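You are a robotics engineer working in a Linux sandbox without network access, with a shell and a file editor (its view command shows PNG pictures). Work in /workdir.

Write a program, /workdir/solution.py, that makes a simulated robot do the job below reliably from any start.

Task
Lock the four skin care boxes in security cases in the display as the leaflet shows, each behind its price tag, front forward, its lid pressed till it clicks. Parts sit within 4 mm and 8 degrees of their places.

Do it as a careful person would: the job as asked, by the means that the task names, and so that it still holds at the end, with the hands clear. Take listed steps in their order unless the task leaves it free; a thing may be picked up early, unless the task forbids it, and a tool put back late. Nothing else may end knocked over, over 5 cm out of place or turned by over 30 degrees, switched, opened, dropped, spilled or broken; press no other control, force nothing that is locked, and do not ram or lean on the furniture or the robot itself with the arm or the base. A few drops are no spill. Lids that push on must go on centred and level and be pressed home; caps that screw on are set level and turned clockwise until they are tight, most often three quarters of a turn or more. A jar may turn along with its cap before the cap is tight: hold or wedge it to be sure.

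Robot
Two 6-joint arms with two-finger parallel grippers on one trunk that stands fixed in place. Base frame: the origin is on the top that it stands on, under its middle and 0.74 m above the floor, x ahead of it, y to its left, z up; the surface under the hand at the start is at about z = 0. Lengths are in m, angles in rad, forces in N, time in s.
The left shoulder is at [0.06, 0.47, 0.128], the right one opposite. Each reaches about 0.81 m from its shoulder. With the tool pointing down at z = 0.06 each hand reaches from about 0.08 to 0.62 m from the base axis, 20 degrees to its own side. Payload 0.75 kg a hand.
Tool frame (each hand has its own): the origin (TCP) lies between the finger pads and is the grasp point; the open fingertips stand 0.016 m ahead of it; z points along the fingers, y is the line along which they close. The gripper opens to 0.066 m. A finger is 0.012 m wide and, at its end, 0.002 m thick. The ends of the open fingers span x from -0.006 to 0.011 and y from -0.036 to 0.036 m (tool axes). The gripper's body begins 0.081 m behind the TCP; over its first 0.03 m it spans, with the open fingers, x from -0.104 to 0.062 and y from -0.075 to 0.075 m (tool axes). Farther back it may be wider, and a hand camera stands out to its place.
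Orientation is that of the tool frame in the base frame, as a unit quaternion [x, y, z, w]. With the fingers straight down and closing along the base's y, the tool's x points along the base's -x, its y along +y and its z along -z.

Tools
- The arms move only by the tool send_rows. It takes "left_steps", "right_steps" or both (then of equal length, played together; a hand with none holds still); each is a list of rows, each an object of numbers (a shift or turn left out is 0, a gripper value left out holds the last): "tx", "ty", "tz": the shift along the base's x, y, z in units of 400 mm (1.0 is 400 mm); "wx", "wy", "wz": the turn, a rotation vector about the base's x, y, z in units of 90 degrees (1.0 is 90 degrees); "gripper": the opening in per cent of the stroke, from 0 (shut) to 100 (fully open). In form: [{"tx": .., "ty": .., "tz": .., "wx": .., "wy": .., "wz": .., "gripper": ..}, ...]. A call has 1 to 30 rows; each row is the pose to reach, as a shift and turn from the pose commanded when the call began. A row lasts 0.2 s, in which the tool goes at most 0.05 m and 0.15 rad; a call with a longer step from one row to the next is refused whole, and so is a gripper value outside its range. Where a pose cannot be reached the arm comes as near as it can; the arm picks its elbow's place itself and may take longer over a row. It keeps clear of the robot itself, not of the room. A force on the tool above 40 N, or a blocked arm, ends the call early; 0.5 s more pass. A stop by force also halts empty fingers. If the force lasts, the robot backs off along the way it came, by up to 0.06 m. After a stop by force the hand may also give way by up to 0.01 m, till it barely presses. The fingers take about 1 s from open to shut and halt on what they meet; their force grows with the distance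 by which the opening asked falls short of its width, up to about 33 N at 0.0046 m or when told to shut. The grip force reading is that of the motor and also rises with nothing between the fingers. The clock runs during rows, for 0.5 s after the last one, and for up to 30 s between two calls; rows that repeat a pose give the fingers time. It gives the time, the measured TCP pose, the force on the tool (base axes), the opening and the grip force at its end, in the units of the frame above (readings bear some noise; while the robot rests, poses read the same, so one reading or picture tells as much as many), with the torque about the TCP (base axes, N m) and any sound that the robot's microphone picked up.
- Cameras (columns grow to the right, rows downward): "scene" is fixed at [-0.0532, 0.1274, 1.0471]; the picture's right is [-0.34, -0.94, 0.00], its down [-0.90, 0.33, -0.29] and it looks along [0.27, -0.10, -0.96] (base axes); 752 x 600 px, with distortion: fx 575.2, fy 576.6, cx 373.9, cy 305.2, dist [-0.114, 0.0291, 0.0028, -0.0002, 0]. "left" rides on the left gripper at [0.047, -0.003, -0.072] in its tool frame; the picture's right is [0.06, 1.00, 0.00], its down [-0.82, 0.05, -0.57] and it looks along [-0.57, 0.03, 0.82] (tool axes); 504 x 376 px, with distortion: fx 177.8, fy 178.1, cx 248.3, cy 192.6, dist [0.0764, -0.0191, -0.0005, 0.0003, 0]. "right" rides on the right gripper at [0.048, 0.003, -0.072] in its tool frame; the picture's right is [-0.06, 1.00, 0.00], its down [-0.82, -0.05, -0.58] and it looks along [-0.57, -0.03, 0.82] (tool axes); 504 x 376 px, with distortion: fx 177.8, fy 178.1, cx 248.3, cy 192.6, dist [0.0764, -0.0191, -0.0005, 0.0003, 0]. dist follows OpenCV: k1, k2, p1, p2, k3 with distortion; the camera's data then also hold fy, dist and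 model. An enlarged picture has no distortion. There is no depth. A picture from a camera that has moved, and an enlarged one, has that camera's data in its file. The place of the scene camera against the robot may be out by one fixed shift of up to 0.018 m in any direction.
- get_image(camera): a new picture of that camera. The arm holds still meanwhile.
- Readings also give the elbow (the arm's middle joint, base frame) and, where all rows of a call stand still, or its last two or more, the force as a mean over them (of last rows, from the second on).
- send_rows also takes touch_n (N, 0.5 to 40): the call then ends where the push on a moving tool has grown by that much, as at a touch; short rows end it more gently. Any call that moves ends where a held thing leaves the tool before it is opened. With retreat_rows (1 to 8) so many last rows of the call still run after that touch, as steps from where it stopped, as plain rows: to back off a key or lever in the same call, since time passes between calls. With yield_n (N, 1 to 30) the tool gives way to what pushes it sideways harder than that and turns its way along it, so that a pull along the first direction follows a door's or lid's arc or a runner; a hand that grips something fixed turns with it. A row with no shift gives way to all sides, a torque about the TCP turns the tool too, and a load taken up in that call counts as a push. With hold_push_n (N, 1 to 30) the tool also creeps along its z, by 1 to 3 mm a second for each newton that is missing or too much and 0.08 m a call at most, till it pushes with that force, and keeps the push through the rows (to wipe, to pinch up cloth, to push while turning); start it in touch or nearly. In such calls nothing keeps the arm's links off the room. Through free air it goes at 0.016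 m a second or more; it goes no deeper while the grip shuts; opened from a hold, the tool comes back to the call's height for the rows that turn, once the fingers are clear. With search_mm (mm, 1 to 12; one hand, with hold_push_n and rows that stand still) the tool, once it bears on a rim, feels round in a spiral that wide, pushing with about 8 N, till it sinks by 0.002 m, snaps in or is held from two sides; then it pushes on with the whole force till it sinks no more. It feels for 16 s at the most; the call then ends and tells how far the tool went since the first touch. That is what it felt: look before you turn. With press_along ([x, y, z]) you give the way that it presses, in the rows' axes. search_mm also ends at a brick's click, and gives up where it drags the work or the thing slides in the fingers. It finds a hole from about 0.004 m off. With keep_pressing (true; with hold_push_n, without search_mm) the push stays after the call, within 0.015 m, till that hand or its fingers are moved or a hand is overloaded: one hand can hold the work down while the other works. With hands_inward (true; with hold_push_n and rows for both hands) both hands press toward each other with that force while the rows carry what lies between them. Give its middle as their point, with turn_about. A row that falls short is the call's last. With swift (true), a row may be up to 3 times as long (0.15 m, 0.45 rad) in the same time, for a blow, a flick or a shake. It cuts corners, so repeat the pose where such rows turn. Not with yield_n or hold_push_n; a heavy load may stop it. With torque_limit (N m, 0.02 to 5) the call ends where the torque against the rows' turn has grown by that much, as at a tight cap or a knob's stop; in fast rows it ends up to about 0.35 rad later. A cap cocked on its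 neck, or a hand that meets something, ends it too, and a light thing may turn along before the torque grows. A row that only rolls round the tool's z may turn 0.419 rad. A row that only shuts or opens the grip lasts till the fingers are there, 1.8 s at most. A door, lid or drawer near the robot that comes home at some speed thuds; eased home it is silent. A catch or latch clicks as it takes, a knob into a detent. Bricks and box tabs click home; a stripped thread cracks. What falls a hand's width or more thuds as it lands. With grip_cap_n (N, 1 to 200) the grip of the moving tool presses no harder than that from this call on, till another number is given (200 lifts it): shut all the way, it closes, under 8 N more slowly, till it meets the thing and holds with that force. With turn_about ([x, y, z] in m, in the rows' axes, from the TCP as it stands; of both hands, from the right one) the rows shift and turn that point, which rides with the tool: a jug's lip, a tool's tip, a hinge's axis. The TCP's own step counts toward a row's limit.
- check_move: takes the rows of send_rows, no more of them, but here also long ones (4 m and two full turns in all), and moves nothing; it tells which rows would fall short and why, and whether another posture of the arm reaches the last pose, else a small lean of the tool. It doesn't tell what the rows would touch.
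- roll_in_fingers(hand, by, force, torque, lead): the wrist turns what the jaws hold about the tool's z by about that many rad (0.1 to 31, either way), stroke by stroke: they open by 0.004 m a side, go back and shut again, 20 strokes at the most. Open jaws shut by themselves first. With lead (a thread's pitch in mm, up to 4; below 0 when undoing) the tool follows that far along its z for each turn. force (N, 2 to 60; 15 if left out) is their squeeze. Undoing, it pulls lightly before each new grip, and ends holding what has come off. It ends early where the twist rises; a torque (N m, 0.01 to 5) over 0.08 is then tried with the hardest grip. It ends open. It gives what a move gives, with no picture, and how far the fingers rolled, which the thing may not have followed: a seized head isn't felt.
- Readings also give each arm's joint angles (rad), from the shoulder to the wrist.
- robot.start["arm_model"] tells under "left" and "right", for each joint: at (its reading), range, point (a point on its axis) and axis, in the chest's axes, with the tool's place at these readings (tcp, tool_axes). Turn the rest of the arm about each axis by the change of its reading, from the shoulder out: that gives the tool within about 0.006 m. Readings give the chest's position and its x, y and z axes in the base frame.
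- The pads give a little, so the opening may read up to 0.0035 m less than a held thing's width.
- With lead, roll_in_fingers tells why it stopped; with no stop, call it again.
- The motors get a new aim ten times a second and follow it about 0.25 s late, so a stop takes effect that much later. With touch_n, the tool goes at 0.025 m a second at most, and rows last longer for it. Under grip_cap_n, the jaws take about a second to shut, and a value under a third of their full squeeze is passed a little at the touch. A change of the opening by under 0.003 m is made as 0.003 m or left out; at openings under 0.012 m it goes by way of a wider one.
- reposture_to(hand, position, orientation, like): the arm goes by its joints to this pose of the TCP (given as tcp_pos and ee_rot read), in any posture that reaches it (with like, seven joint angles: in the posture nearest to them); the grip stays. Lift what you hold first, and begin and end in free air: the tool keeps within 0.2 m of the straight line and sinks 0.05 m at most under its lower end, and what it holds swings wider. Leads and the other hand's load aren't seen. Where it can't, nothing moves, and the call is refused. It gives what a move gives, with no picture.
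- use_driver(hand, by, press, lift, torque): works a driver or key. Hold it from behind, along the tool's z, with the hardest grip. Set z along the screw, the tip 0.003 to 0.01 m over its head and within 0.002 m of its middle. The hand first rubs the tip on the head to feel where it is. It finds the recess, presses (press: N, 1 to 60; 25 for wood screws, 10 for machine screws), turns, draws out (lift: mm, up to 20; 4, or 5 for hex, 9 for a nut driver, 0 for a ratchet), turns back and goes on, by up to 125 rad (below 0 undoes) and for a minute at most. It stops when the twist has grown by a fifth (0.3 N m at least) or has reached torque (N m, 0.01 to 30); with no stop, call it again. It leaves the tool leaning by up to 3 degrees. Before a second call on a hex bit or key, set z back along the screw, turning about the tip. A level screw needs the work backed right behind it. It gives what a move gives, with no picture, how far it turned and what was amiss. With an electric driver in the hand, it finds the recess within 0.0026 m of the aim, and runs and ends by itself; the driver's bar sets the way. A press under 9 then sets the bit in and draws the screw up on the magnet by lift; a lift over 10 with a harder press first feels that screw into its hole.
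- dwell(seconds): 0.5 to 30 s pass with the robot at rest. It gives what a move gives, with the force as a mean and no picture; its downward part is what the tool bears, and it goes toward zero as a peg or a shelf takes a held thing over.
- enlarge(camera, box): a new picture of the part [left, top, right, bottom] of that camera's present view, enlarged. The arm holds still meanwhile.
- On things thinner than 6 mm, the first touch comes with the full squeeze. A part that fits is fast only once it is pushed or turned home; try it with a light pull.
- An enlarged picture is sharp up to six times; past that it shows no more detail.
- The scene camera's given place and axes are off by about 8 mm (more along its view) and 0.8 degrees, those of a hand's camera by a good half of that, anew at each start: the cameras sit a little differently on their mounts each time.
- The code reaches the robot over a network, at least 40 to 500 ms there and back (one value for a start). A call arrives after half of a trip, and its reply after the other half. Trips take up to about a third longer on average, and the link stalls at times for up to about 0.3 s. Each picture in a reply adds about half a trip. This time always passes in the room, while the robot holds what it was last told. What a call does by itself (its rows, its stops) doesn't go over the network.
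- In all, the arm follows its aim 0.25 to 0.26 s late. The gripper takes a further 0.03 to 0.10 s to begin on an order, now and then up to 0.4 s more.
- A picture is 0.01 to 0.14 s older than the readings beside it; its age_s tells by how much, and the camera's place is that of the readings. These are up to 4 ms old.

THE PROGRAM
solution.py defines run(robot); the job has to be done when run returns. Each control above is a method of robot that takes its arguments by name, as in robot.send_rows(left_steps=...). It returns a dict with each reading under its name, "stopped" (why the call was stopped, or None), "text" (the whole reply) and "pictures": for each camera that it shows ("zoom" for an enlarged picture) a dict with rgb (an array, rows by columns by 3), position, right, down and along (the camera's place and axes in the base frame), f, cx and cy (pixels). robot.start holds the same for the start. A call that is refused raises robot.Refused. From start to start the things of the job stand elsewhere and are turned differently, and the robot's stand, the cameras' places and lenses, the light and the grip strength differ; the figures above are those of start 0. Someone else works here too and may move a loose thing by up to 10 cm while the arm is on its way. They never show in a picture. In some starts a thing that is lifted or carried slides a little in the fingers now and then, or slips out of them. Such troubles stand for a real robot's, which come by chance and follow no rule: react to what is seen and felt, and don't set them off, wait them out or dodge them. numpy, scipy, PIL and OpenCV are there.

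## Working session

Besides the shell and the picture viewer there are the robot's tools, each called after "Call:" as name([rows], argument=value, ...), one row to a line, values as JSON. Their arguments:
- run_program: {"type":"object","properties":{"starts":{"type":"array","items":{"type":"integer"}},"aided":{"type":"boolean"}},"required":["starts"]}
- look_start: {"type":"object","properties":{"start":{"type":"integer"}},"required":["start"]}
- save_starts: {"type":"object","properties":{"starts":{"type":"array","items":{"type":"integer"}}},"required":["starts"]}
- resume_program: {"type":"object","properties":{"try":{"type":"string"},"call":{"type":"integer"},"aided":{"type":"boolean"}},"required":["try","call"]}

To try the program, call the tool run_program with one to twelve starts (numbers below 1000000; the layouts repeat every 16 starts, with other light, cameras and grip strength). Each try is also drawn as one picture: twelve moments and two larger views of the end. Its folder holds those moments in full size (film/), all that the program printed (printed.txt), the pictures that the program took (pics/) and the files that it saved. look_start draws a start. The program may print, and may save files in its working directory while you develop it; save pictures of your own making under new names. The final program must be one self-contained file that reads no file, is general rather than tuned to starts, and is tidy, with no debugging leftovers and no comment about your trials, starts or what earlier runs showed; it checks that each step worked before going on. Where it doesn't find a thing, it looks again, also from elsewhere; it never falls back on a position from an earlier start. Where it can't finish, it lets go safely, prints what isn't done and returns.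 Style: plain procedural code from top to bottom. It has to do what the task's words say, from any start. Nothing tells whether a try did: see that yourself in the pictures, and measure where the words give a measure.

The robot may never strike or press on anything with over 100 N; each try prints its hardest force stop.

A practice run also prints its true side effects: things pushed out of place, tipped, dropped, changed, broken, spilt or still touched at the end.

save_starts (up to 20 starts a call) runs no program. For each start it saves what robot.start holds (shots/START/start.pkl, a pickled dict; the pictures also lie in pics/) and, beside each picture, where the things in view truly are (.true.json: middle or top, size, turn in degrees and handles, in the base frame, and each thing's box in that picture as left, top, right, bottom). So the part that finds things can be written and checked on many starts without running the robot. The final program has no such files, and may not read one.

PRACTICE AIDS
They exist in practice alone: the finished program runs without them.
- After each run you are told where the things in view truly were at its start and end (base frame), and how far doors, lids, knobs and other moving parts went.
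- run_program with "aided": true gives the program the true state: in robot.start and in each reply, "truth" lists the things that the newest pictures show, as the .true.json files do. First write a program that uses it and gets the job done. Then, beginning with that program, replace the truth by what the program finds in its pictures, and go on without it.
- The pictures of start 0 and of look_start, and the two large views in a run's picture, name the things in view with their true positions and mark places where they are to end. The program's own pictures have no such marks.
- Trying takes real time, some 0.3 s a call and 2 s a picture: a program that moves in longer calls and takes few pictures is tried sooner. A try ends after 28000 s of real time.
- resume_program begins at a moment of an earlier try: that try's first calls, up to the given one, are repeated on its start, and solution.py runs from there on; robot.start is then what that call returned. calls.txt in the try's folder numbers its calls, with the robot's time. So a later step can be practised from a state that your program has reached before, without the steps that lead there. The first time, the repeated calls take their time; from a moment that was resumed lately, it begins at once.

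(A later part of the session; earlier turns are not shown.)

```bash
cd /workdir && cat src/20_vision.py src/25_search.py
```

```text
# ---------------------------------------------------------------- fitting shapes to pictures

def prepare(raw):
    """A picture without distortion, with its camera's given pose."""
    rgb = raw["rgb"].astype(np.float32)
    h, w = rgb.shape[:2]
    free = np.ones((h, w), np.uint8)
    if "dist" in raw:
        given = np.array([[raw["f"], 0, raw["cx"]], [0, raw["fy"], raw["cy"]], [0, 0, 1]])
        plain = np.array([[raw["f"], 0, raw["cx"]], [0, raw["f"], raw["cy"]], [0, 0, 1]])
        u, v = cv2.initUndistortRectifyMap(given, np.array(raw["dist"], float), None, plain, (w, h), cv2.CV_32FC1)
        rgb = cv2.remap(rgb, u, v, cv2.INTER_CUBIC, borderMode=cv2.BORDER_REPLICATE)
        free = ((u >= 0) & (u <= w - 1) & (v >= 0) & (v <= h - 1)).astype(np.uint8)
    free = cv2.erode(free, np.ones((5, 5), np.uint8), borderValue=0)
    axes = Rotation.from_matrix(np.c_[raw["right"], raw["down"], raw["along"]]).as_matrix()
    return dict(rgb=cv2.GaussianBlur(rgb, (0, 0), 0.6), free=free, f=raw["f"], barrel=raw.get("dist", [0, 0])[:2],
                centre=np.array([raw["cx"], raw["cy"]]), given=pose(raw["position"], axes))


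def project(picture, camera, points):
    """Pixels and depths of points."""
    local = (np.asarray(points) - camera[:3, 3]) @ camera[:3, :3]
    depth = np.maximum(local[..., 2], 1e-3)
    return picture["centre"] + picture["f"] * local[..., :2] / depth[..., None], depth


def pixels_at(image, uv):
    flat = uv.reshape(len(uv), -1, 2).astype(np.float32)
    values = cv2.remap(image, flat, None, cv2.INTER_LINEAR, borderMode=cv2.BORDER_REPLICATE)
    return values.reshape(uv.shape[:-1] + image.shape[2:])


def in_view(picture, uv):
    h, w = picture["free"].shape
    at = np.clip(np.rint(uv), 0, [w - 1, h - 1]).astype(int)
    return picture["free"][at[..., 1], at[..., 0]] > 0


def solid_blocks(things):
    return [(thing["pose"] @ pose(middle), size) for thing in things for middle, size in SHAPE[thing["kind"]]["blocks"]]


def hidden(eye, points, blocks, margin=-0.3 * MM):
    """Which points have one of the blocks between them and the eye."""
    result = np.zeros(len(points), bool)
    for T, size in blocks:
        start = (eye - T[:3, 3]) @ T[:3, :3]
        way = (points - eye) @ T[:3, :3] + 1e-12
        a, b = (-size / 2 - margin - start) / way, (size / 2 + margin - start) / way
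        enter, leave = np.minimum(a, b).max(axis=1), np.maximum(a, b).min(axis=1)
        result |= (enter < leave) & (leave > 0) & (enter < 1)
    return result


def visible_edges(picture, camera, thing, others=()):
    """The edge samples of a thing that the picture should show."""
    T, eye = thing["pose"], camera[:3, 3]
    shape = SHAPE[thing["kind"] + " side on" * side_on(thing, eye)]
    sight = unit(place(inverse(T), eye) - shape["point"])
    facing, beyond = (shape["normal"] * sight).sum(1), (shape["other"] * sight).sum(1)
    higher = (shape["normal"] - shape["other"]) @ T[2, :3] > 0.7
    keep = np.flatnonzero((facing > 0) & ((beyond <= 0) | (higher & (beyond > 0.1))))
    points = place(T, shape["point"][keep])
    uv, depth = project(picture, camera, points)
    good = in_view(picture, uv) & (depth > 0.02)
    if good.any():
        good[good] = ~(hidden(eye, points[good], solid_blocks([thing]))
                       | hidden(eye, points[good], solid_blocks(o for o in others if o is not thing), 0.5 * MM))
    keep, points, uv, depth = keep[good], points[good], uv[good], depth[good]
    run = project(picture, camera, points + MM * shape["along"][keep] @ T[:3, :3].T)[0] - uv
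    across = unit(run)[:, ::-1] * [-1, 1]
    inward = project(picture, camera, points + MM * shape["inward"][keep] @ T[:3, :3].T)[0] - uv
    reach = (across * inward).sum(1)
    return dict(point=shape["point"][keep], uv=uv, depth=depth, run=run, across=across * np.where(reach < 0, -1, 1)[:, None],
                colour=np.where(beyond[keep, None] <= 0, shape["outline"][keep], shape["crease"][keep]),
                width=shape["width"][keep] / MM * np.abs(reach), line=shape["width"][keep] > 0,
                sure=beyond[keep] <= 0, number=shape["number"][keep], weight=np.clip(norm(run) * 4 / 5, 0, 1))


def edge_response(picture, edges, reach):
    """How well each sample's edge shows at whole pixels from -reach to reach across it."""
    gap = np.where(edges["line"], np.clip(np.rint(edges["width"] / 2 + 1.3), 2, 6), 1).astype(int)
    pad = int(gap.max())
    steps = np.arange(-reach - pad, reach + pad + 1)
    run = unit(edges["run"]) * np.clip(norm(edges["run"]) * 0.8, 0.8, 3)[:, None]
    uv = (edges["uv"][:, None, None] + steps[:, None, None] * edges["across"][:, None, None]
          + np.arange(-2, 3)[:, None] * run[:, None, None])
    profile = np.einsum("nstc,nc->ns", pixels_at(picture["rgb"], uv), edges["colour"]) / 5
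    at = np.arange(pad, pad + 2 * reach + 1)
    inner = np.take_along_axis(profile, at + gap[:, None], axis=1)
    outer = np.take_along_axis(profile, at - gap[:, None], axis=1)
    ridge = 1.5 * (profile[:, at] - 0.65 * np.maximum(inner, outer) - 0.35 * np.minimum(inner, outer))
    response = np.where(edges["line"][:, None], ridge, inner - outer)
    return response * in_view(picture, uv[:, at, 2])


def edge_points(picture, edges, reach):
    """For each sample, the best edge within reach: its distance in pixels and how far to trust it."""
    response = edge_response(picture, edges, reach + 1)
    before, middle, after = response[:, :-2], response[:, 1:-1], response[:, 2:]
    steps = np.arange(-reach, reach + 1)
    merit = np.sqrt(np.maximum(middle, 0)) * np.exp(-0.7 * (steps / reach) ** 2)
    merit *= (middle >= before) & (middle > after) & (before != 0) & (after != 0)
    best = merit.argmax(axis=1)
    rows = np.arange(len(best))
    a, b, c = before[rows, best], middle[rows, best], after[rows, best]
    distance = steps[best] + np.clip(0.5 * (a - c) / np.minimum(a - 2 * b + c, -1e-6), -0.5, 0.5)
    return distance, np.clip((b - 2.0) / 6.0, 0, 1) * (merit[rows, best] > 0)


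def pixel_gradient(picture, camera, points, across):
    """Change of each point's pixel across its edge per metre that the point moves."""
    local = (points - camera[:3, 3]) @ camera[:3, :3]
    slope = np.c_[across, -(across * local[:, :2]).sum(1) / local[:, 2]] * (picture["f"] / local[:, 2:])
    return slope @ camera[:3, :3].T


def steady(T):
    """A camera whose pose is not to be refined."""
    return dict(pose=T, cov=spread(0.001, 0.001))


def fit(pictures, camera, things, reaches=(8, 5, 3, 2, 2), others=()):
    """Refine a camera and things on pictures of that camera.

    Each is a dict with a pose and its covariance; an optional "prior" is the pose that the covariance
    belongs to.  A thing marked "held" rides with the camera.  Refined copies come back, the things
    with "support", the share of their expected edges that was found, and "seen", the amount of them.
    """
    bodies = [dict(body) for body in [camera] + list(things)]
    priors = [body.pop("prior", body["pose"]) for body in bodies]
    trusts = [np.linalg.inv(body["cov"]) for body in bodies]
    first = bodies[0]["pose"]
    size = 6 * len(bodies)
    for reach in reaches:
        found = []
        for k, thing in enumerate(bodies[1:], 1):
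            for picture in pictures:
                edges = visible_edges(picture, bodies[0]["pose"], thing, bodies[1:] + list(others))
                if len(edges["uv"]) >= 4:
                    distance, trust = edge_points(picture, edges, reach)
                    share = np.bincount(edges["number"], edges["weight"])[edges["number"]]
                    noise = 0.3 ** 2 + (0.15 * MM * picture["f"] / edges["depth"]) ** 2
                    found.append(dict(edges, k=k, picture=picture, trust=trust, noise=noise,
                                      goal=edges["uv"] + distance[:, None] * edges["across"],
                                      worth=edges["weight"] / np.maximum(1, share / 3) / noise))
        for narrow in (1.0, 0.7, 0.5):
            H, g = np.zeros((size, size)), np.zeros(size)
            eye = bodies[0]["pose"]
            carried = eye @ inverse(first)
            for k, body in enumerate(bodies):
                block = slice(6 * k, 6 * k + 6)
                H[block, block] += trusts[k]
                g[block] += trusts[k] @ offset(carried @ priors[k] if body.get("held") else priors[k], body["pose"])
            for m in found:
                thing = bodies[m["k"]]
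                points = place(thing["pose"], m["point"])
                m["miss"] = ((m["goal"] - project(m["picture"], eye, points)[0]) * m["across"]).sum(1)
                slope = pixel_gradient(m["picture"], eye, points, m["across"])
                J = np.c_[-slope, -np.cross(points - eye[:3, 3], slope), slope, np.cross(points - thing["pose"][:3, 3], slope)]
                if thing.get("held"):
                    J[:, :6] = 0
                scale = np.maximum(0.5 * reach * narrow, 1.5 * np.sqrt(m["noise"]))
                w = m["worth"] * m["trust"] / (1 + (m["miss"] / scale) ** 2) ** 2
                at = np.r_[0:6, 6 * m["k"]:6 * m["k"] + 6]
                H[np.ix_(at, at)] += (J.T * w) @ J
                g[at] += (J.T * w) @ m["miss"]
            step = np.linalg.solve(H, g).reshape(-1, 6)
            for body, d in zip(bodies, step):
                body["pose"] = nudged(body["pose"], d)
            for thing in bodies[1:]:
                if thing.get("held"):
                    thing["pose"] = bodies[0]["pose"] @ inverse(eye) @ thing["pose"]
    cov = np.linalg.inv(H)
    for k, body in enumerate(bodies):
        own = [m for m in found if m["k"] == k]
        body["cov"] = cov[6 * k:6 * k + 6, 6 * k:6 * k + 6]
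        body["seen"] = sum(m["weight"] @ m["sure"] for m in own)
        matched = sum((m["weight"] * m["trust"]) @ (m["sure"] & (m["miss"] ** 2 < 9 * m["noise"])) for m in own)
        body["support"] = min(1, matched / max(body["seen"], 1e-6) * (1.25 if side_on(body, eye[:3, 3]) else 1))
    return bodies[0], bodies[1:]


def best_shifts(picture, edge_sets, radius, step, count=3):
    """The shifts in pixels under which the edges match the picture best, with their scores from 0 to 1."""
    edges = {key: np.concatenate([e[key] for e in edge_sets]) for key in edge_sets[0]}
    if edges["weight"].sum() < 3:
        return []
    marks = np.linspace(0, edges["weight"].sum(), int(min(edges["weight"].sum() * 1.5, 260)) + 2)[1:-1]
    edges = {key: value[np.searchsorted(np.cumsum(edges["weight"]), marks)] for key, value in edges.items()}
    if ("soft", step) not in picture:
        picture["soft", step] = cv2.GaussianBlur(picture["rgb"], (0, 0), 0.55 * step)
    ticks = np.arange(-int(radius / step), int(radius / step) + 1) * step
    shifts = np.stack(np.meshgrid(ticks, ticks), axis=-1)
    uv = (edges["uv"][:, None] + shifts.reshape(-1, 2)).astype(np.float32)
    gap = np.where(edges["line"], np.maximum(edges["width"] / 2 + 1.3, 1.3 * step), max(1, 0.7 * step))
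    side = (gap[:, None] * edges["across"])[:, None].astype(np.float32)
    inner, middle, outer = [(pixels_at(picture["soft", step], uv + s * side) @ edges["colour"][:, :, None].astype(np.float32))[..., 0]
                            for s in (1, 0, -1)]
    response = np.where(edges["line"][:, None], 2 * (middle - 0.65 * np.maximum(inner, outer) - 0.35 * np.minimum(inner, outer)), inner - outer)
    score = np.where(in_view(picture, uv), np.tanh(np.maximum(response, -5) / 10), 0.1).mean(axis=0).reshape(len(ticks), -1)
    score = (score * (1 - 0.15 * (norm(shifts) / radius) ** 2)).astype(np.float32)
    peaks = np.argwhere(score >= cv2.dilate(score, np.ones((5, 5), np.uint8)))
    peaks = sorted(peaks, key=lambda at: -score[at[0], at[1]])[:count]
    return [(shifts[i, j], float(score[i, j])) for i, j in peaks]


def swung(picture, camera, uv, shift):
    """The camera turned so that what it shows at uv moves by shift."""
    before, after = [unit(np.r_[at - picture["centre"], picture["f"]]) for at in (uv, uv + shift)]
    return nudged(camera, np.r_[0, 0, 0, camera[:3, :3] @ np.cross(after, before)])


def align(picture, camera, things, others, blur):
    """Fit a camera whose aim may be out by so many pixels; the best fit comes back."""
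    eye = camera["pose"]
    guesses = [(0, eye)]
    if blur > 4:
        step = max(2, round(blur / 12))
        roll = 2 * np.sqrt(eye[:3, 2] @ camera["cov"][3:, 3:] @ eye[:3, 2])
        guesses = []
        for turn in np.arange(-int(roll / 0.04), int(roll / 0.04) + 1) * 0.04:
            rolled = eye @ pose(R=rot_z(turn))
            edges = [visible_edges(picture, rolled, thing, others) for thing in things if not thing.get("held")]
            for shift, score in best_shifts(picture, edges, blur, step) if edges else []:
                middle = np.concatenate([e["uv"] for e in edges]).mean(axis=0)
                guesses.append((score, swung(picture, rolled, middle, shift)))
        guesses = sorted(guesses, key=lambda guess: -guess[0])[:4] or [(0, eye)]
    fits = []
    for _, guess in guesses:
        start = [dict(thing, pose=guess @ inverse(eye) @ thing["pose"]) if thing.get("held") else thing for thing in things]
        fits.append(fit([picture], dict(camera, pose=guess, prior=eye), start, (8, 6, 4, 3, 2, 2) if blur > 4 else (5, 3, 2, 2), others))
        if match(fits[-1][1]) > 0.75:
            break
    return max(fits, key=lambda result: match(result[1]))


def match(things):
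    """The share of the expected edges of these fitted things that was found, if they are enough to go by."""
    seen = np.array([min(thing["seen"], 60) * (not thing.get("held")) for thing in things])
    return seen @ [thing["support"] for thing in things] / max(seen.sum(), 14)


# ---------------------------------------------------------------- searching a picture for things

COUNT = {"leaflet": 1, "display": 1, "serum": 1, "night cream": 1, "day cream": 1, "sun fluid": 1,
         "tall lid": 2, "wide lid": 2, "tall case": 2, "wide case": 2}
# A material's hue, how far it may stray, and its least and greatest lightness, all against the table's colour.
MATERIAL = {"leaflet": ((0.90, 0.97, 1.13), 0.1, 0.95, 3.0), "display": ((0.87, 0.95, 1.18), 0.25, 0.05, 0.75),
            "serum": ((0.80, 0.70, 1.50), 0.25, 0.15, 1.6), "night cream": ((1.77, 0.54, 0.69), 0.33, 0.15, 1.6),
            "day cream": ((0.40, 1.16, 1.45), 0.33, 0.15, 1.6), "sun fluid": ((1.60, 0.94, 0.46), 0.33, 0.15, 1.6),
            "lid": ((0.87, 0.95, 1.18), 0.25, 0.05, 0.75), "knob": ((0.82, 0.95, 1.23), 0.13, 0.7, 1.6),
            "case": ((0.85, 0.96, 1.19), 0.13, 0.5, 1.3), "rail": ((0.95, 1.3, 0.75), 0.25, 0.2, 1.8)}
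CELL = 4 * MM
TABLE = np.stack(np.meshgrid(np.arange(-0.08, 0.84, CELL), np.arange(-0.62, 0.62, CELL), [0.0], indexing="ij"), axis=-1)[:, :, 0]
# The robot's own feet on the table: middle and radius.
FEET = (((0.0, 0.0), 0.05), ((0.06, 0.47), 0.1), ((0.06, -0.47), 0.1))


def material_of(kind):
    return kind if kind in MATERIAL else kind.split()[1]


def resting(shift_mm, turn_deg):
    """Covariance of a thing that rests on something level."""
    return spread(np.array([shift_mm, shift_mm, 0.15]), np.array([0.05, 0.05, turn_deg]))


def table_colour(picture, camera):
    uv, depth = project(picture, camera, TABLE[25:150:2, 25:-25:2])
    colours = pixels_at(picture["rgb"], uv)[in_view(picture, uv) & (depth > 0.02)]
    warmth = (colours[:, 0] - colours[:, 2]) / (colours.sum(axis=1) + 1)
    plain = (warmth > 0.04) & (warmth < 0.2) & (colours[:, 1] > colours[:, 2])
    return np.median(colours[plain], axis=0) if plain.sum() > 20 else np.array([130.0, 118.0, 96.0])


def likeness(picture, camera, material, points):
    """How much the picture shows this material at these points, from 0 to 1."""
    if "table" not in picture:
        picture["table"] = table_colour(picture, camera)
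    hue, stray, dim, bright = MATERIAL[material]
    uv, depth = project(picture, camera, points)
    colour = np.maximum(pixels_at(picture["rgb"], uv), 1) / picture["table"]
    light = colour.mean(axis=-1)
    alike = np.exp(-(norm(colour / light[..., None] - hue) / stray) ** 4)
    return alike * np.clip(np.minimum(light - dim, bright - light) / 0.1 + 0.5, 0, 1) * in_view(picture, uv) * (depth > 0.02)


def blurred(grid, width):
    return cv2.GaussianBlur(grid, (0, 0), width / CELL, borderType=cv2.BORDER_CONSTANT)


def seeds(picture, camera, kind, known, fallen):
    """Places where a patch of this kind's material shows.  An upright lid is told by its knob, the display by its rail."""
    material, width = material_of(kind), np.sqrt(SIZE[kind][:2].prod())
    height = solid_blocks([dict(kind=kind, pose=stances(kind, False)[0])])[0][0][2, 3]
    points = TABLE + UP * (SIZE[kind][2] if material in ("lid", "display") else height)
    alike = likeness(picture, camera, material, points)
    lit = alike > 0.05
    alike[lit] *= ~hidden(camera[:3, 3], points[lit] + 0.02 * (points[lit] - camera[:3, 3]), solid_blocks(known), 3 * MM)
    for middle, radius in FEET:
        alike[norm(TABLE[..., :2] - middle) < radius] = 0
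    merits = [blurred(alike, 0.3 * width) - 0.7 * blurred(alike, 0.9 * width)]
    if material == "lid":
        hole = cv2.morphologyEx(alike, cv2.MORPH_CLOSE, np.ones((8, 8), np.uint8), borderValue=0) - alike
        merits = [blurred(hole * likeness(picture, camera, "knob", points), 8 * MM)] + merits * fallen
    if material == "display":
        merits = [100 * blurred(likeness(picture, camera, "rail", points), 0.5 * width) * blurred(alike, 0.3 * width)]
    places, span = [], 2 * int(0.4 * width / CELL) + 1
    for merit in merits:
        peaks = np.argwhere((merit >= cv2.dilate(merit, np.ones((span, span), np.uint8))) & (merit > 0.1))
        for i, j in sorted(peaks, key=lambda at: -merit[at[0], at[1]])[:4 if kind in MATERIAL else 12]:
            patch = alike * (norm(points - points[i, j]) < 1.2 * SIZE[kind].max())
            point = np.tensordot(patch, points) / patch.sum() if kind in BOXES else points[i, j]
            places.append(sighted(picture, camera, project(picture, camera, point)[0], height))
    return places


def stances(kind, fallen):
    """The ways in which a thing can rest on the table."""
    size = SIZE[kind]
    if kind == "leaflet":
        return [pose(UP * 0.135, rot_z(a * DEG) @ rot_x(60 * DEG)) for a in range(-130, -49, 5)]
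    if kind == "display":
        return [pose(UP * size[2] / 2, rot_z(a * DEG)) for a in range(-130, -49, 5)]
    square = size[0] == size[1]
    ways = [(np.eye(3), size[2], 90 if square else 180)]
    if fallen:
        round_about = 180 if kind in BOXES else 360
        ways += [(rot_x(90 * DEG), size[1], round_about)] + [(rot_y(90 * DEG), size[0], round_about)] * (not square)
        ways += [(rot_x(180 * DEG), size[2], ways[0][2])] * (kind not in BOXES)
    return [pose(UP * height / 2, rot_z(a * DEG) @ R) for R, height, turn in ways for a in range(0, turn, 15)]


def filled(picture, camera, thing, known):
    """How much of a thing's opaque body shows its material."""
    T, size = solid_blocks([thing])[0]
    points = place(T, np.array(list(itertools.product((-0.35, 0, 0.35), repeat=3))) * size)
    points = points[in_view(picture, project(picture, camera, points)[0]) & ~hidden(camera[:3, 3], points, solid_blocks(known))]
    return likeness(picture, camera, material_of(thing["kind"]), points[None]).mean() if len(points) else 0.0


def best_near(picture, camera, kind, seed, known, fallen):
    """The pose near a seed in which a thing of this kind fits the picture best."""
    eye = camera["pose"]
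    uv, depth = project(picture, eye, seed)
    radius = (12 * MM + 0.22 * SIZE[kind].max()) * picture["f"] / depth
    guesses = []
    for T in stances(kind, fallen):
        body = solid_blocks([dict(kind=kind, pose=T)])[0][0][:3, 3]
        edges = visible_edges(picture, eye, dict(kind=kind, pose=shifted(T, sighted(picture, eye, uv, body[2]) - body)), known)
        for shift, score in best_shifts(picture, [edges], radius, max(1, round(radius / 11)), 1):
            guesses.append((score, shifted(T, sighted(picture, eye, uv + shift, body[2]) - body)))
    fits = []
    first = int(np.clip(0.3 * radius, 3, 9))
    for _, T in sorted(guesses, key=lambda guess: -guess[0])[:4 if fallen else 2]:
        refined, (thing,) = fit([picture], camera, [dict(kind=kind, pose=T, cov=resting(30, 20))], (first, first // 2 + 1, 2, 2), known)
        merit = thing["support"] * min(1, 0.4 + filled(picture, refined["pose"], thing, known)) * min(1, thing["seen"] / 8)
        middle = sighted(picture, eye, project(picture, refined["pose"], thing["pose"][:3, 3])[0], T[2, 3])
        fits.append(dict(thing, merit=merit, pose=pose(middle, thing["pose"][:3, :3]), cov=resting(10, 5)))
    return max(fits, key=lambda thing: thing["merit"], default=None)


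def sighted(picture, camera, uv, height):
    """The point at this height that a pixel shows."""
    ray = camera[:3, :3] @ np.r_[uv - picture["centre"], picture["f"]]
    return camera[:3, 3] + ray * (height - camera[2, 3]) / min(ray[2], -1e-3)


def overlap(a, b):
    """Whether two things would stand in each other."""
    return clearance([pose()], bounds([a]), bounds([b])) < -6 * MM


def search(picture, camera, wanted, known, fallen=False):
    """Look all over a picture for the wanted kinds (one entry a thing); those that are found come back."""
    wanted, found = list(wanted), []
    for material in MATERIAL:
        kinds = [kind for kind in COUNT if kind in wanted and material_of(kind) == material]
        others = list(known) + found
        places = seeds(picture, camera["pose"], kinds[0], others, fallen) if kinds else []
        options = [best_near(picture, camera, kind, seed, others, fallen) for seed in places for kind in kinds]
        for thing in sorted(filter(None, options), key=lambda thing: -thing["merit"]):
            if thing["merit"] > 0.5 and thing["kind"] in wanted and not any(overlap(thing, o) for o in list(known) + found):
                wanted.remove(thing["kind"])
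                found.append(thing)
    return found


# ---------------------------------------------------------------- reading a box's front and a lid's top

# Bands of light print on a face: from and to in shares of its height, counted from the top, and strength.
PRINT_BACK = ((0.11, 0.56, 0.25), (0.63, 0.91, 1.0))
PRINT_FRONT = {"serum": ((0.31, 0.43, 0.4), (0.55, 0.62, 1.0), (0.75, 0.81, 0.3)),
               "sun fluid": ((0.31, 0.43, 0.3), (0.49, 0.67, 1.0), (0.75, 0.81, 0.25)),
               "night cream": ((0.28, 0.41, 0.6), (0.45, 0.72, 1.0), (0.75, 0.8, 0.3)),
               "day cream": ((0.28, 0.41, 0.7), (0.45, 0.72, 0.9), (0.75, 0.8, 0.3))}
INK = {"serum": (0.3, 0.7, 0), "night cream": (0, 0.6, 0.4), "day cream": (0.9, 0.1, 0), "sun fluid": (0, 0.3, 0.7)}


def symmetries(kind, tumbled=False):
    """The turns that map a thing's outline on itself."""
    turns = [rot_z(a * DEG) for a in range(0, 360, 90 if SIZE[kind][0] == SIZE[kind][1] else 180)]
    return [pose(R=R) for R in turns + [R @ rot_x(np.pi) for R in turns] * tumbled]


def print_match(picture, camera, kind, T, bands, known):
    """How well the face of a box towards its -y shows these bands of print; 0 where it isn't seen well."""
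    share = np.linspace(0.06, 0.95, 60)
    across, down = np.meshgrid(np.linspace(-0.33, 0.33, 15), share)
    points = place(T, np.stack([across, np.full_like(down, -0.5), 0.5 - down], axis=-1) * SIZE[kind])
    uv = project(picture, camera, points)[0]
    slant = -T[:3, 1] @ unit(camera[:3, 3] - points[30, 7])
    clear = in_view(picture, uv).ravel() & ~hidden(camera[:3, 3], points.reshape(-1, 3), solid_blocks(known), MM)
    if slant < 0.13 or clear.mean() < 0.97 or norm(uv[0, 7] - uv[-1, 7]) < 18:
        return 0.0
    pattern = sum(level * ((share > a) & (share < b)) for a, b, level in bands)
    profiles = np.c_[(pixels_at(picture["rgb"], uv) @ INK[kind]).mean(axis=1), np.convolve(pattern, np.hanning(6), "same")]
    trend = np.vander(share, 2)
    seen, wanted = (profiles - trend @ np.linalg.lstsq(trend, profiles, rcond=None)[0]).T
    return seen @ unit(wanted) / np.sqrt(seen @ seen + 1.2 ** 2 * len(seen))


def read_front(picture, camera, thing, others):
    """Turn a box's frame so that its printed front lies towards -y, if the picture tells."""
    kind = thing["kind"]
    poses = [thing["pose"] @ S for S in symmetries(kind, thing.get("tumbled", False))]
    scores = np.array([print_match(picture, camera, kind, T, PRINT_FRONT[kind], others)
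                       + print_match(picture, camera, kind, T @ pose(R=rot_z(np.pi)), PRINT_BACK, others) for T in poses])
    second, best = np.sort(scores)[-2:]
    if best > 0.62 and best - second > 0.25:
        thing.update(pose=poses[scores.argmax()], read=True)


def read_knob(picture, camera, thing, others):
    """Turn a lid's frame so that its knob lies towards +z, if the picture tells."""
    T, top = thing["pose"], SIZE[thing["kind"]][2] / 2
    sight = unit(camera[:3, 3] - T[:3, 3])
    away, facing = sorted([T, T @ pose(-UP * LID_KNOB, rot_x(np.pi))], key=lambda T: T[:3, 2] @ sight)
    points = place(facing, np.r_[circle(0, 0, top, 6 * MM, 8), circle(0, 0, top - LID_KNOB, 17 * MM, 8)])
    uv = project(picture, camera, points)[0]
    if facing[:3, 2] @ sight > 0.35 and in_view(picture, uv).all() and not hidden(camera[:3, 3], points, solid_blocks(others), MM).any():
        knob, face = (pixels_at(picture["rgb"], uv.reshape(2, 8, 2)) @ LIGHT + 3)
        true = facing if np.sort(knob / face)[2] > 1.25 else away
        thing.update(pose=shifted(true, UP * (T[2, 3] - true[2, 3])), read=True)


def unread(thing):
    """Whether a thing's outline leaves open which way round it is."""
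    return not thing.get("read") and (thing["kind"] in BOXES or "lid" in thing["kind"] and thing.get("tumbled", False))


def read(picture, camera, thing, known):
    if unread(thing):
        (read_front if thing["kind"] in BOXES else read_knob)(picture, camera, thing, [other for other in known if other is not thing])
```

```bash
cd /workdir && cat src/27_fallen.py src/30_arm.py src/35_motion.py
```

```text
# ---------------------------------------------------------------- finding a thing that fell or was moved

def silhouettes(picture, camera, things, margin):
    """The pixels that these things cover, with a margin."""
    covered = np.zeros_like(picture["free"])
    for thing in things:
        corners = np.array(list(itertools.product((-0.5, 0.5), repeat=3))) * (SIZE[thing["kind"]] + 2 * margin)
        uv = project(picture, camera, place(thing["pose"], corners))[0]
        cv2.fillConvexPoly(covered, cv2.convexHull(np.rint(uv).astype(np.int32)), 1)
    return covered


def parts_among(things):
    return [thing for thing in things if thing["kind"] not in ("display", "leaflet")]


def without_parts(picture, camera, things):
    """The picture's colours with the parts painted out."""
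    covered = silhouettes(picture, camera, parts_among(things), 7 * MM)
    return cv2.inpaint(np.clip(picture["rgb"], 0, 255).astype(np.uint8), covered, 5, cv2.INPAINT_TELEA).astype(np.float32)


def unexplained(job, picture):
    """The pixels of a scene picture that differ from the bare table and that no known thing and no arm covers."""
    camera = job["scene"]["pose"]
    now, bare = [cv2.GaussianBlur(rgb, (0, 0), 1) + 15 for rgb in (picture["rgb"], job["bare"])]
    ratio = np.log(now / bare)
    ratio -= np.median(ratio, axis=(0, 1))
    light = ratio.mean(axis=-1)
    changed = ((light < -0.45) | (light > 0.25) | (norm(ratio - light[..., None]) > 0.08)).astype(np.uint8)
    changed &= picture["free"] & (1 - silhouettes(picture, camera, parts_among(on_table(job)), 3 * MM))
    for hand in HANDS:
        elbow, wrist, T, _ = links(hand, joints_now(job, hand))
        chain = np.array([SHOULDER[hand], elbow, wrist, T[:3, 3]])
        for point in np.linspace(chain[:-1], chain[1:], 8).reshape(-1, 3):
            uv, depth = project(picture, camera, point)
            if depth > 0.1:
                cv2.circle(changed, np.rint(uv).astype(int).tolist(), int(0.06 * picture["f"] / depth), 0, -1)
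    return cv2.morphologyEx(changed, cv2.MORPH_OPEN, np.ones((2, 2), np.uint8))


def changed_patches(picture, camera, changed, size):
    """The largest patches of changed pixels over the table that a thing of this size could make, each as its pixels."""
    uv = np.argwhere(changed)[:, ::-1].astype(float)
    spots = np.array([sighted(picture, camera, at, 0.03) for at in uv]).reshape(-1, 3)
    inside = np.all((spots[:, :2] > TABLE[0, 0, :2]) & (spots[:, :2] < TABLE[-1, -1, :2]), axis=1)
    uv, patches = uv[inside], []
    while len(uv) > 25 and len(patches) < 4:
        trials = uv[::len(uv) // 200 + 1]
        radius = 0.6 * size * picture["f"] / norm(spots[inside].mean(axis=0) - camera[:3, 3])
        middle = trials[np.argmax([(norm(uv - at) < radius).sum() for at in trials])]
        near = norm(uv - uv[norm(uv - middle) < 1.3 * radius].mean(axis=0)) < 1.3 * radius
        patches += [uv[near]] * bool(near.sum() > 25)
        uv = uv[~near] if near.sum() > 25 else uv[:0]
    return patches


def attitudes(kind):
    """Turns, some 15 degrees apart, that cover the ways in which a thing can lie."""
    period, turns = 90 if SIZE[kind][0] == SIZE[kind][1] else 180, []
    for lean in range(0, 91 if kind in BOXES else 181, 15):
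        count = max(1, round(period * np.sin(lean * DEG) / 15))
        for roll, turn in itertools.product(np.arange(count) * period / count, range(0, 360 if lean % 180 else period, 15)):
            turns.append(rot_z(turn * DEG) @ rot_x(lean * DEG) @ rot_z(roll * DEG))
    return turns


def flat(T):
    return np.abs(T[2, :3]).max() > 0.998


def half_height(kind, R):
    """How far a thing reaches below its middle."""
    return np.abs(R[2, :3]) @ SIZE[kind] / 2


def over_display(job, point):
    return np.all(np.abs(place(inverse(display_of(job)["pose"]), point)[:2]) < SIZE["display"][:2] / 2 + 3 * MM)


def poses_near(job, zoom, kind, spot, turns):
    """Fits of a thing near a spot in an enlarged picture: flat on the table or on the display, or aslant at any height."""
    eye, known = job["scene"]["pose"], on_table(job)
    uv, depth = project(zoom, eye, spot)
    radius, guesses, fits = 0.42 * SIZE[kind].max() * zoom["f"] / depth, [], []
    for R in turns:
        thing = dict(kind=kind, tumbled=True, pose=pose(sighted(zoom, eye, uv, half_height(kind, R) + 0.012), R))
        shifts = best_shifts(zoom, [visible_edges(zoom, eye, thing)], radius, max(1, round(radius / 10)), 1)
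        guesses += [(score, uv + shift, R) for shift, score in shifts]
    for _, at, R in sorted(guesses, key=lambda guess: -guess[0])[:8 + len(turns) // 40]:
        for level in (0, SIZE["display"][2]) if flat(R) else (0.02,):
            thing = dict(kind=kind, tumbled=True, aslant=not flat(R), cov=resting(20, 15) if flat(R) else spread(15, 12),
                         pose=pose(sighted(zoom, eye, at, half_height(kind, R) + level), R))
            if thing["aslant"]:
                thing["pose"] = fit([zoom], steady(eye), [thing], (10, 8, 5, 3))[1][0]["pose"]
                fits += fit([zoom], steady(eye), [thing], (9, 6, 4, 3, 2, 2))[1]
            elif (level > 0) == over_display(job, thing["pose"][:3, 3]):
                thing = fit([zoom], steady(eye), [thing], (9, 6, 4, 3, 2, 2), known)[1][0]
                fits += [] if any(overlap(thing, other) for other in known) else [thing]
    return fits


def rated(zoom, eye, thing, covers):
    """A fit with its merit: by its edges, by its colour and by the share of the changed pixels that it covers."""
    colour = min(1, 0.55 + filled(zoom, eye, thing, []) * 0.9) * (filled(zoom, eye, thing, []) > 0.1)
    merit = thing["support"] * min(1, thing["seen"] / 20) * colour * min(1, 0.2 + covers)
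    return dict(thing, merit=merit - 0.06 * thing["aslant"], zoom=zoom)


def fits_in_scene(job, picture, kind, enough):
    """The poses in which the scene camera may show a missing thing, the likeliest first.  The search ends at a merit that is enough."""
    eye, known, fits = job["scene"]["pose"], on_table(job), []
    for slot in seats_for(job, kind):
        thing = dict(kind=kind, aslant=False, pose=goal_pose(job, kind, slot), cov=resting(2, 3))
        zoom = enlarged(job, picture, thing["pose"][:3, 3], 4.5)
        fits.append(rated(zoom, eye, fit([zoom], steady(eye), [thing], (9, 6, 4, 3, 2), known)[1][0], 1))
    patches = changed_patches(picture, eye, unexplained(job, picture), SIZE[kind].max())
    patches += [np.argwhere(silhouettes(picture, eye, [other], 0))[:, ::-1] for other in known if other.get("missed")]
    patches = [(patch.astype(int), sighted(picture, eye, patch.mean(axis=0), 0.03)) for patch in patches if len(patch)]
    zooms = [enlarged(job, picture, spot, 4.5) for _, spot in patches]
    for aslant, ((patch, spot), zoom) in itertools.product((False, True), zip(patches, zooms)):
        if not aslant or max([thing["merit"] for thing in fits] + [0]) < enough:
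            for thing in poses_near(job, zoom, kind, spot, [R for R in attitudes(kind) if flat(R) != aslant]):
                fits.append(rated(zoom, eye, thing, silhouettes(picture, eye, [thing], 3 * MM)[patch[:, 1], patch[:, 0]].mean()))
    distinct = []
    for thing in sorted(fits, key=lambda thing: -thing["merit"] - 0.15 * (not thing["aslant"])):
        if thing["merit"] > 0.3 and not any(within(thing["pose"], other["pose"], kind, 6 * MM, 8 * DEG) for other in distinct):
            distinct.append(thing)
    return sorted(distinct[:6], key=lambda thing: -thing["merit"])


def turned_like(T, like, kind):
    """Among the poses that give a thing the same outline, the one that is turned most like another."""
    return min((T @ S for S in symmetries(kind, kind in BOXES)), key=lambda T: norm(offset(T, like)[3:]))


def within(T, other, kind, shift, turn):
    d = offset(turned_like(T, other, kind), other)
    return norm(d[:3]) < shift and norm(d[3:]) < turn


def cross_checked(job, picture, camera, guess):
    """A fit in the scene camera's picture, refined and rated anew in a hand camera's, which tells its distance."""
    ray, kind = unit(guess["pose"][:3, 3] - job["scene"]["pose"][:3, 3]), guess["kind"]
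    loose = spread(1.5, 5)
    loose[:3, :3] += np.outer(ray, ray) * (10 * MM) ** 2
    starts = [] if guess["aslant"] else [dict(guess, cov=resting(2, 3))]
    starts += [dict(guess, pose=shifted(guess["pose"], ray * depth), cov=loose, aslant=True) for depth in np.arange(-96, 37, 12) * MM]
    fits = [fit([picture], camera, [start], (8, 5, 3, 2, 2), on_table(job))[1][0] for start in starts
            if start["pose"][2, 3] > half_height(kind, start["pose"]) - 8 * MM]
    most = max([thing["seen"] for thing in fits] + [20])
    for thing in fits:
        thing["support"] *= min(1, thing["seen"] / (0.5 * most))
        thing["merit"] = (guess["merit"] + thing["support"] - 0.08 * thing["aslant"]) / 2
    return max(fits, key=lambda thing: thing["merit"], default=dict(guess, merit=0))

# ---------------------------------------------------------------- arm geometry

UPPER_ARM, ELBOW_OFFSET, FOREARM, HAND_LENGTH = np.hypot(0.3, 0.06), np.arctan2(0.06, 0.3), 0.3, 0.1997
JOINT_LOW = np.array([-2.9, -1.7, 0.3, -1.6, 0.15, -3.02])
JOINT_HIGH = np.array([2.9, 1.2, 3.05, 1.6, 2.18, 3.02])


def links(hand, q):
    """Elbow, wrist, tool pose and joint axes at these joint angles."""
    waist = rot_z(q[0])
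    fore = waist @ rot_y(q[1] + q[2])
    rolled = fore @ rot_z(q[3])
    R = rolled @ rot_y(q[4]) @ rot_z(q[5])
    elbow = SHOULDER[hand] + UPPER_ARM * (waist @ rot_y(q[1] + ELBOW_OFFSET))[:, 2]
    wrist = elbow + FOREARM * fore[:, 2]
    axes = np.array([UP, waist[:, 1], waist[:, 1], fore[:, 2], rolled[:, 1], R[:, 2]])
    return elbow, wrist, pose(wrist + HAND_LENGTH * R[:, 2], R), axes


def tool_pose(hand, q):
    return links(hand, q)[2]


def joint_angles(hand, T):
    """Joint angles for a tool pose; beyond reach, those of the stretched arm."""
    w = T[:3, 3] - HAND_LENGTH * T[:3, 2] - SHOULDER[hand]
    c = np.clip((w @ w - UPPER_ARM ** 2 - FOREARM ** 2) / (2 * UPPER_ARM * FOREARM), -1, 0.975)
    bend, swing = np.arccos(c), np.arctan2(w[1], w[0])
    lean = np.arctan2(np.hypot(w[0], w[1]), w[2]) - np.arctan2(FOREARM * np.sin(bend), UPPER_ARM + FOREARM * c)
    M = (rot_z(swing) @ rot_y(lean + bend)).T @ T[:3, :3]
    return np.array([swing, lean - ELBOW_OFFSET, bend + ELBOW_OFFSET, np.arctan2(M[1, 2], M[0, 2]),
                     np.arccos(np.clip(M[2, 2], -1, 1)), np.arctan2(M[2, 1], -M[2, 0])])


def joint_room(q):
    """The least distance of any joint from its limit."""
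    return min((q - JOINT_LOW).min(), (JOINT_HIGH - q).min())


def jacobian(hand, q):
    elbow, wrist, T, axes = links(hand, q)
    pivots = np.array([SHOULDER[hand], SHOULDER[hand], elbow, wrist, wrist, wrist])
    return np.c_[np.cross(axes, T[:3, 3] - pivots), axes].T


def lever(arm_vector):
    """How a nudge of a frame moves a frame that is fixed to it at this distance."""
    A = np.eye(6)
    A[:3, 3:] = np.cross(arm_vector, np.eye(3))
    return A


# ---------------------------------------------------------------- moving by the readings

LAG_UP = np.array([3.0, -2.0, 1.0, 3.0, 5.0, 3.0]) / 1000
LAG_DOWN = np.array([-3.0, -36.0, -15.0, -3.0, -4.0, -3.0]) / 1000


def reading(job, hand):
    return pose(job["reply"][hand + "_tcp_pos"], Rotation.from_quat(job["reply"][hand + "_ee_rot"]).as_matrix())


def reposture(job, hand, T):
    """Go to a pose in free air; the pose commanded is then known exactly."""
    q, side = joint_angles(hand, T), -np.sign(SHOULDER[hand][1])
    job["reply"] = job["robot"].reposture_to(hand=hand, position=T[:3, 3].tolist(),
                                             orientation=Rotation.from_matrix(T[:3, :3]).as_quat().tolist(),
                                             like=np.insert(q * [side, 1, 1, side, 1, side], 2, 0).tolist())
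    job[hand].update(command=T, synced=True)


def rows_to(start, poses):
    steps = [offset(T, start) / np.repeat([0.4, np.pi / 2], 3) for T in poses]
    return [dict(zip(("tx", "ty", "tz", "wx", "wy", "wz"), step.tolist())) for step in steps]


def send(job, hand, commands, opening=None):
    """Play commanded poses, with more rows between those that lie too far apart."""
    arm = job[hand]
    poses = []
    for T in commands:
        last = poses[-1] if poses else arm["command"]
        d = offset(T, last)
        n = int(max(norm(d[:3]) / 0.049, norm(d[3:]) / 0.148)) + 1
        poses += [nudged(last, d * (i + 1) / n) for i in range(n)]
    while poses:
        batch = list(itertools.takewhile(lambda T: norm(offset(T, arm["command"])[3:]) < 2.9, poses[:30]))
        rows = rows_to(arm["command"], batch)
        if opening is not None:
            for row in rows:
                row["gripper"] = float(np.clip(100 * opening / STROKE, 0, 100))
        reply = job["reply"] = job["robot"].send_rows(**{hand + "_steps": rows})
        arm["command"], poses = batch[-1], poses[len(batch):]
        if arm["load"] and any(sound in str(reply.get("heard")) for sound in ("snap", "click")):
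            arm["load"]["clicked"] = True
        if reply["stopped"] or "out of reach" in reply["text"]:
            for side in HANDS if reply["stopped"] else [hand]:
                job[side].update(command=reading(job, side), synced=False)
            raise Trouble("the %s arm fell short: %s" % (hand, reply["stopped"] or "out of reach"))


def lag_scale(hand, q):
    """The shoulder's friction grows with the load of the outstretched arm."""
    return np.array([1, max(norm((links(hand, q)[1] - SHOULDER[hand])[:2]), 0.12) / 0.43, 1, 1, 1, 1])


def follow(job, hand, path, opening=None):
    """Take the joints along a path, each commanded ahead by its friction lag, and learn that lag anew."""
    arm = job[hand]
    first = last = joint_angles(hand, reading(job, hand))
    ahead = (joint_angles(hand, arm["command"]) - first) / lag_scale(hand, first)
    way, commands = np.zeros(6), []
    for q in path:
        going = np.abs(q - last) > 0.0012
        way = np.where(going, np.sign(q - last), way)
        last = np.where(going, q, last)
        lag = np.where(way > 0, arm["lag_up"], np.where(way < 0, arm["lag_down"], ahead))
        commands.append(tool_pose(hand, np.clip(q + lag * lag_scale(hand, q), JOINT_LOW - 0.1, JOINT_HIGH + 0.015)))
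    send(job, hand, commands + commands[-1:], opening)
    now = joint_angles(hand, reading(job, hand))
    behind = (joint_angles(hand, arm["command"]) - now) / lag_scale(hand, now)
    if arm["synced"] and np.abs(now - path[-1]).max() < 0.02:
        arm["lag_up"] += 0.5 * (way > 0) * np.clip(behind - arm["lag_up"], -0.006, 0.006)
        arm["lag_down"] += 0.5 * (way < 0) * np.clip(behind - arm["lag_down"], -0.006, 0.006)


def timed(hand, corners, speed):
    """Joint angles, one set a row, along a line of joint angles; it starts and ends slowly."""
    poses = [tool_pose(hand, q) for q in corners]
    steps = [offset(b, a) for a, b in zip(poses, poses[1:])]
    marks = np.r_[0, np.cumsum([max(norm(d[:3]) / (0.2 * speed), norm(d[3:]) / 0.13, 1e-6) for d in steps])]
    pace = np.ones(int(marks[-1] + 1.9))
    pace[0] *= 0.7
    pace[-1] *= 0.35
    at = np.cumsum(pace) / pace.sum() * marks[-1]
    return np.array([np.interp(at, marks, column) for column in np.transpose(corners)]).T
```

```bash
cd /workdir && cat src/40_eyes.py
```

```text
# ---------------------------------------------------------------- where a hand truly is
# The readings are off by errors that the hand camera reveals.  A Kalman filter keeps them for each arm:
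# joint offsets (6), sag (2), the foot's place (6), the tool's seat (6) and a rest that changes on the way (6).

ERROR_SIZE = np.r_[[2.5 * DEG] * 6, [DEG] * 2, [2 * MM] * 3, [0.3 * DEG] * 3, [2 * MM] * 3, [0.6 * DEG] * 3, [MM] * 3, [0.3 * DEG] * 3]


def sag(q, errors):
    return np.array([0, errors[6] * (np.sin(q[1]) + np.sin(q[1] + q[2]) - 1), errors[7] * (np.sin(q[1] + q[2]) - 1), 0, 0, 0])


def foot_error(hand, errors):
    return nudged(pose(SHOULDER[hand]), errors[8:14]) @ pose(-SHOULDER[hand])


def true_tool(hand, q, errors):
    """The tool's true pose at these readings of the joints."""
    T = tool_pose(hand, q + errors[:6] + sag(q, errors))
    return nudged(foot_error(hand, errors) @ T @ nudged(pose(), errors[14:20]), errors[20:])


def joints_for(job, hand, T):
    """The readings of the joints at which the tool truly has this pose."""
    errors = job[hand]["errors"]
    T = inverse(foot_error(hand, errors)) @ nudged(T, -errors[20:]) @ inverse(nudged(pose(), errors[14:20]))
    q = joint_angles(hand, T) - errors[:6]
    return q - sag(q, errors)


def joints_now(job, hand):
    return joint_angles(hand, reading(job, hand))


def tool_now(job, hand):
    return true_tool(hand, joints_now(job, hand), job[hand]["errors"])


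def error_gradient(hand, q, errors, mount):
    """The true pose of what is mounted on the tool, and how it moves with each error."""
    T = true_tool(hand, q, errors) @ mount
    return T, np.array([offset(true_tool(hand, q, errors + 1e-5 * e) @ mount, T) / 1e-5 for e in np.eye(len(errors))]).T


def doubt_at(job, hand, q):
    """How far the tool may be from where it is thought to be at these joint angles (one standard deviation)."""
    H = error_gradient(hand, q, job[hand]["errors"], pose())[1][:3]
    return np.sqrt(np.linalg.eigvalsh(H @ job[hand]["doubt"] @ H.T).max())


def camera_mount(picture, given):
    """How well a picture shows the open fingers, and where the hand camera sits by them."""
    fits = []
    for depth in (-8 * MM, 0, 8 * MM):
        fingers = dict(kind="fingers", pose=pose(given[:3, 2] * depth), cov=spread(8, 0.5))
        for shift, _ in best_shifts(picture, [visible_edges(picture, given, fingers)], 30, 2, 1):
            fingers["pose"] = shifted(fingers["pose"], given[:3, :2] @ shift * 0.07 / picture["f"])
            fits += fit([picture], steady(given), [fingers])[1]
    best = max(fits, key=lambda fingers: fingers["support"], default=dict(support=0, pose=pose()))
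    return best["support"], inverse(best["pose"]) @ given if best["support"] > 0.4 else given


def mask_fingers(job, hand, picture):
    covered = np.zeros_like(picture["free"])
    for side in (-1, 1):
        outline = finger_outline(side, job["reply"][hand + "_width"])
        rest = outline[[3, 0, 0]] + np.array([(1.5, 200, 0), (-10, 200, -25), (-10, 3, -25)]) * MM * [1, side, 1]
        cv2.fillPoly(covered, [np.rint(project(picture, job[hand]["mount"], np.r_[outline, rest])[0]).astype(np.int32)], 1)
    covered[:16] = 1
    picture["free"] &= 1 - cv2.dilate(covered, np.ones((7, 7), np.uint8))
    return picture


def hand_picture(job, hand):
    """A hand camera's picture.  The arm settles after a move, so its reading is renewed from the camera's place."""
    picture = prepare(job["robot"].get_image(camera=hand)["pictures"][hand])
    T = picture["given"] @ inverse(job[hand]["given_mount"])
    job["reply"] = {**job["reply"], hand + "_tcp_pos": T[:3, 3], hand + "_ee_rot": Rotation.from_matrix(T[:3, :3]).as_quat()}
    return picture


def among(thing, things):
    return any(thing is other for other in things)


def without(job, thing):
    """The job as it would stand without this thing."""
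    return dict(job, things=[other for other in job["things"] if other is not thing])


def on_table(job):
    """The things whose place is known and that no hand holds."""
    return [thing for thing in job["things"] if not thing.get("lost") and not thing.get("held")]


def present_grip(picture, arm):
    """The grip that fits the picture best: the last one, or one to which the load can have slid between the pads."""
    eye = steady(arm["mount"])
    load = dict(arm["load"], held=False, pose=inverse(arm["grip"]), cov=spread(2, 3))
    support = fit([picture], eye, [load], (5, 3, 2))[1][0]["support"]
    if support > 0.8:
        return arm["grip"]
    guesses = []
    for turn, drop, sideways in itertools.product(np.arange(-30, 31, 5) * DEG, np.arange(-4, 25, 4) * MM, np.arange(-12, 13, 3) * MM):
        T = pose(PAD + (sideways, 0, drop), rot_y(turn)) @ pose(-PAD) @ load["pose"]
        edges = visible_edges(picture, eye["pose"], dict(load, pose=T))
        guesses += [(score, T) for _, score in best_shifts(picture, [edges], 3, 3, 1)]
    fits = [fit([picture], eye, [dict(load, pose=T, cov=spread(np.array([5, 1, 5]), np.array([2, 6, 1])))])[1][0]
            for _, T in sorted(guesses, key=lambda guess: -guess[0])[:6]]
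    best = max(fits, key=lambda thing: thing["support"], default=None)
    return inverse(best["pose"]) if best and best["support"] > support + 0.1 else arm["grip"]


def learn_errors(arm, hand, q, camera):
    """Correct an arm's errors by the measured pose of its camera."""
    before = arm["errors"]
    for _ in range(3):
        eye, H = error_gradient(hand, q, arm["errors"], arm["mount"])
        S = H @ arm["doubt"] @ H.T
        gain = arm["doubt"] @ H.T @ np.linalg.inv(S)
        arm["errors"] = before + gain @ (offset(camera["pose"], eye) + H @ (arm["errors"] - before))
    arm["doubt"] = arm["doubt"] - gain @ (S - camera["cov"]) @ gain.T


def look(job, hand, focus=(), picture=None):
    """Measure the hand, its load and the things in its view.  False if the picture doesn't match what is expected."""
    picture = mask_fingers(job, hand, picture or hand_picture(job, hand))
    arm, q = job[hand], joints_now(job, hand)
    kept = np.r_[np.ones(20), np.full(6, np.exp(-norm(q - arm["looked_at"]) / 0.3))]
    arm["errors"] = arm["errors"] * kept
    arm["doubt"] = arm["doubt"] * np.outer(kept, kept) + np.diag(ERROR_SIZE ** 2 * np.r_[np.full(20, 0.0004), 1.15 - kept[20:] ** 2])
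    arm["looked_at"] = q
    eye, H = error_gradient(hand, q, arm["errors"], arm["mount"])
    camera = dict(pose=eye, cov=H @ arm["doubt"] @ H.T)
    blur = 2.5 * picture["f"] * np.sqrt(np.trace(camera["cov"][3:, 3:]) / 3 + np.trace(camera["cov"][:3, :3]) / 3 / 0.17 ** 2)
    load = [arm["load"]] if arm["load"] else []
    for thing in load:
        arm["grip"] = present_grip(picture, arm)
        thing["pose"] = eye @ inverse(arm["grip"] @ arm["mount"])
        thing["cov"] = lever(thing["pose"][:3, 3] - tool_now(job, hand)[:3, 3])
        thing["cov"] = thing["cov"] @ spread(2, 3) @ thing["cov"].T
    known = on_table(job) + load
    amount = {id(thing): visible_edges(picture, eye, thing, known)["weight"].sum() for thing in known}
    near = [t for t in on_table(job) if amount[id(t)] > 3 and t["kind"] != "leaflet" and (among(t, focus) or not t.get("missed"))]
    chosen = load + sorted(near, key=lambda t: -amount[id(t)] - 1000 * among(t, focus))[:7]
    others = [thing for thing in known if not among(thing, chosen)]
    refined, fitted = align(picture, camera, chosen, others, blur if blur > 7 else 0)
    if match(fitted) < 0.8:
        wider = align(picture, camera, chosen, others, max(1.5 * blur, 16))
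        if match(wider[1]) > match(fitted) + 0.03:
            refined, fitted = wider
    arm.update(picture=picture, eye=refined)
    for thing in known:
        thing.update(seen=0, support=0)
    for thing, new in zip(chosen, fitted):
        thing.update(seen=new["seen"], support=new["support"])
    for thing, new in zip(load, fitted):
        if confirmed(thing):
            arm["grip"] = inverse(new["pose"]) @ refined["pose"] @ inverse(arm["mount"])
            thing["pose"] = new["pose"] if match(fitted) >= 0.5 else tool_now(job, hand) @ inverse(arm["grip"])
    if match(fitted) < 0.5:
        return False
    learn_errors(arm, hand, q, refined)
    for thing, new in list(zip(chosen, fitted))[len(load):]:
        if confirmed(thing) and thing["kind"] != "display":
            thing.update(pose=new["pose"], cov=new["cov"] + resting(0.4, 0.4))
            read(picture, refined["pose"], thing, known)
            thing["missed"] = False
        elif thing["seen"] > 18 and thing["support"] < 0.2 and thing["kind"] != "display" and thing.get("slot") is None:
            thing["missed"] = True
    return True


def confirmed(thing):
    """Whether the last picture showed a thing where it is thought to be."""
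    return thing["seen"] > 6 and thing["support"] > 0.55


# ---------------------------------------------------------------- the scene camera

PLATES = dict(kind="plates", pose=pose(), cov=spread(0.3, 0.03))


def enlarged(job, picture, point, times):
    """An enlarged picture of the scene camera round a point."""
    ray = (project(picture, job["scene"]["pose"], point)[0] - picture["centre"]) / picture["f"]
    uv = picture["centre"] + picture["f"] * ray * (1 + np.dot(picture["barrel"], [ray @ ray, (ray @ ray) ** 2]))
    whole = np.array(picture["free"].shape[::-1])
    half = whole / times / 2
    uv = np.clip(uv, half, whole - half)
    return prepare(job["robot"].enlarge(camera="scene", box=[int(v) for v in np.r_[uv - half, uv + half]])["pictures"]["zoom"])


def scene_picture(job):
    return prepare(job["robot"].get_image(camera="scene")["pictures"]["scene"])


def first_survey(job):
    """Calibrate the scene camera and find the things in its picture."""
    picture = scene_picture(job)
    given = dict(pose=picture["given"], cov=spread(12, 0.8))
    camera, plates = align(picture, given, [PLATES], [], 45)
    camera = camera if match(plates) > 0.4 else given
    things = search(picture, camera, [kind for kind in COUNT for _ in range(COUNT[kind])], [])
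    pictures = [picture]
    for reaches in ((5, 3, 2, 2), (8, 5, 3, 2, 2)):
        start = [dict(thing, cov=resting(10, 5)) for thing in things]
        camera, (_, *things) = fit(pictures, dict(given, pose=camera["pose"], prior=given["pose"]), [PLATES] + start, reaches)
        job["scene"] = camera
        if len(pictures) == 1:
            points = [t["pose"][:3, 3] for t in things if t["kind"] in BOXES or (t["kind"] != "display" and t["merit"] < 0.7)]
            points += [p for t in things if t["kind"] == "display" for p in place(t["pose"], [(-0.09, 0, 0), (0.09, 0, 0)])]
            pictures += [enlarged(job, picture, point, 4.5) for point in points]
    job["things"] = [dict(t, cov=t["cov"] + resting(0.4, 0.4 * (t["kind"] != "display"))) for t in things if t["support"] > 0.5]
    job["bare"] = without_parts(picture, camera["pose"], job["things"])
    for thing, zoom in itertools.product(job["things"], pictures[1:]):
        read(zoom, camera["pose"], thing, job["things"])
```

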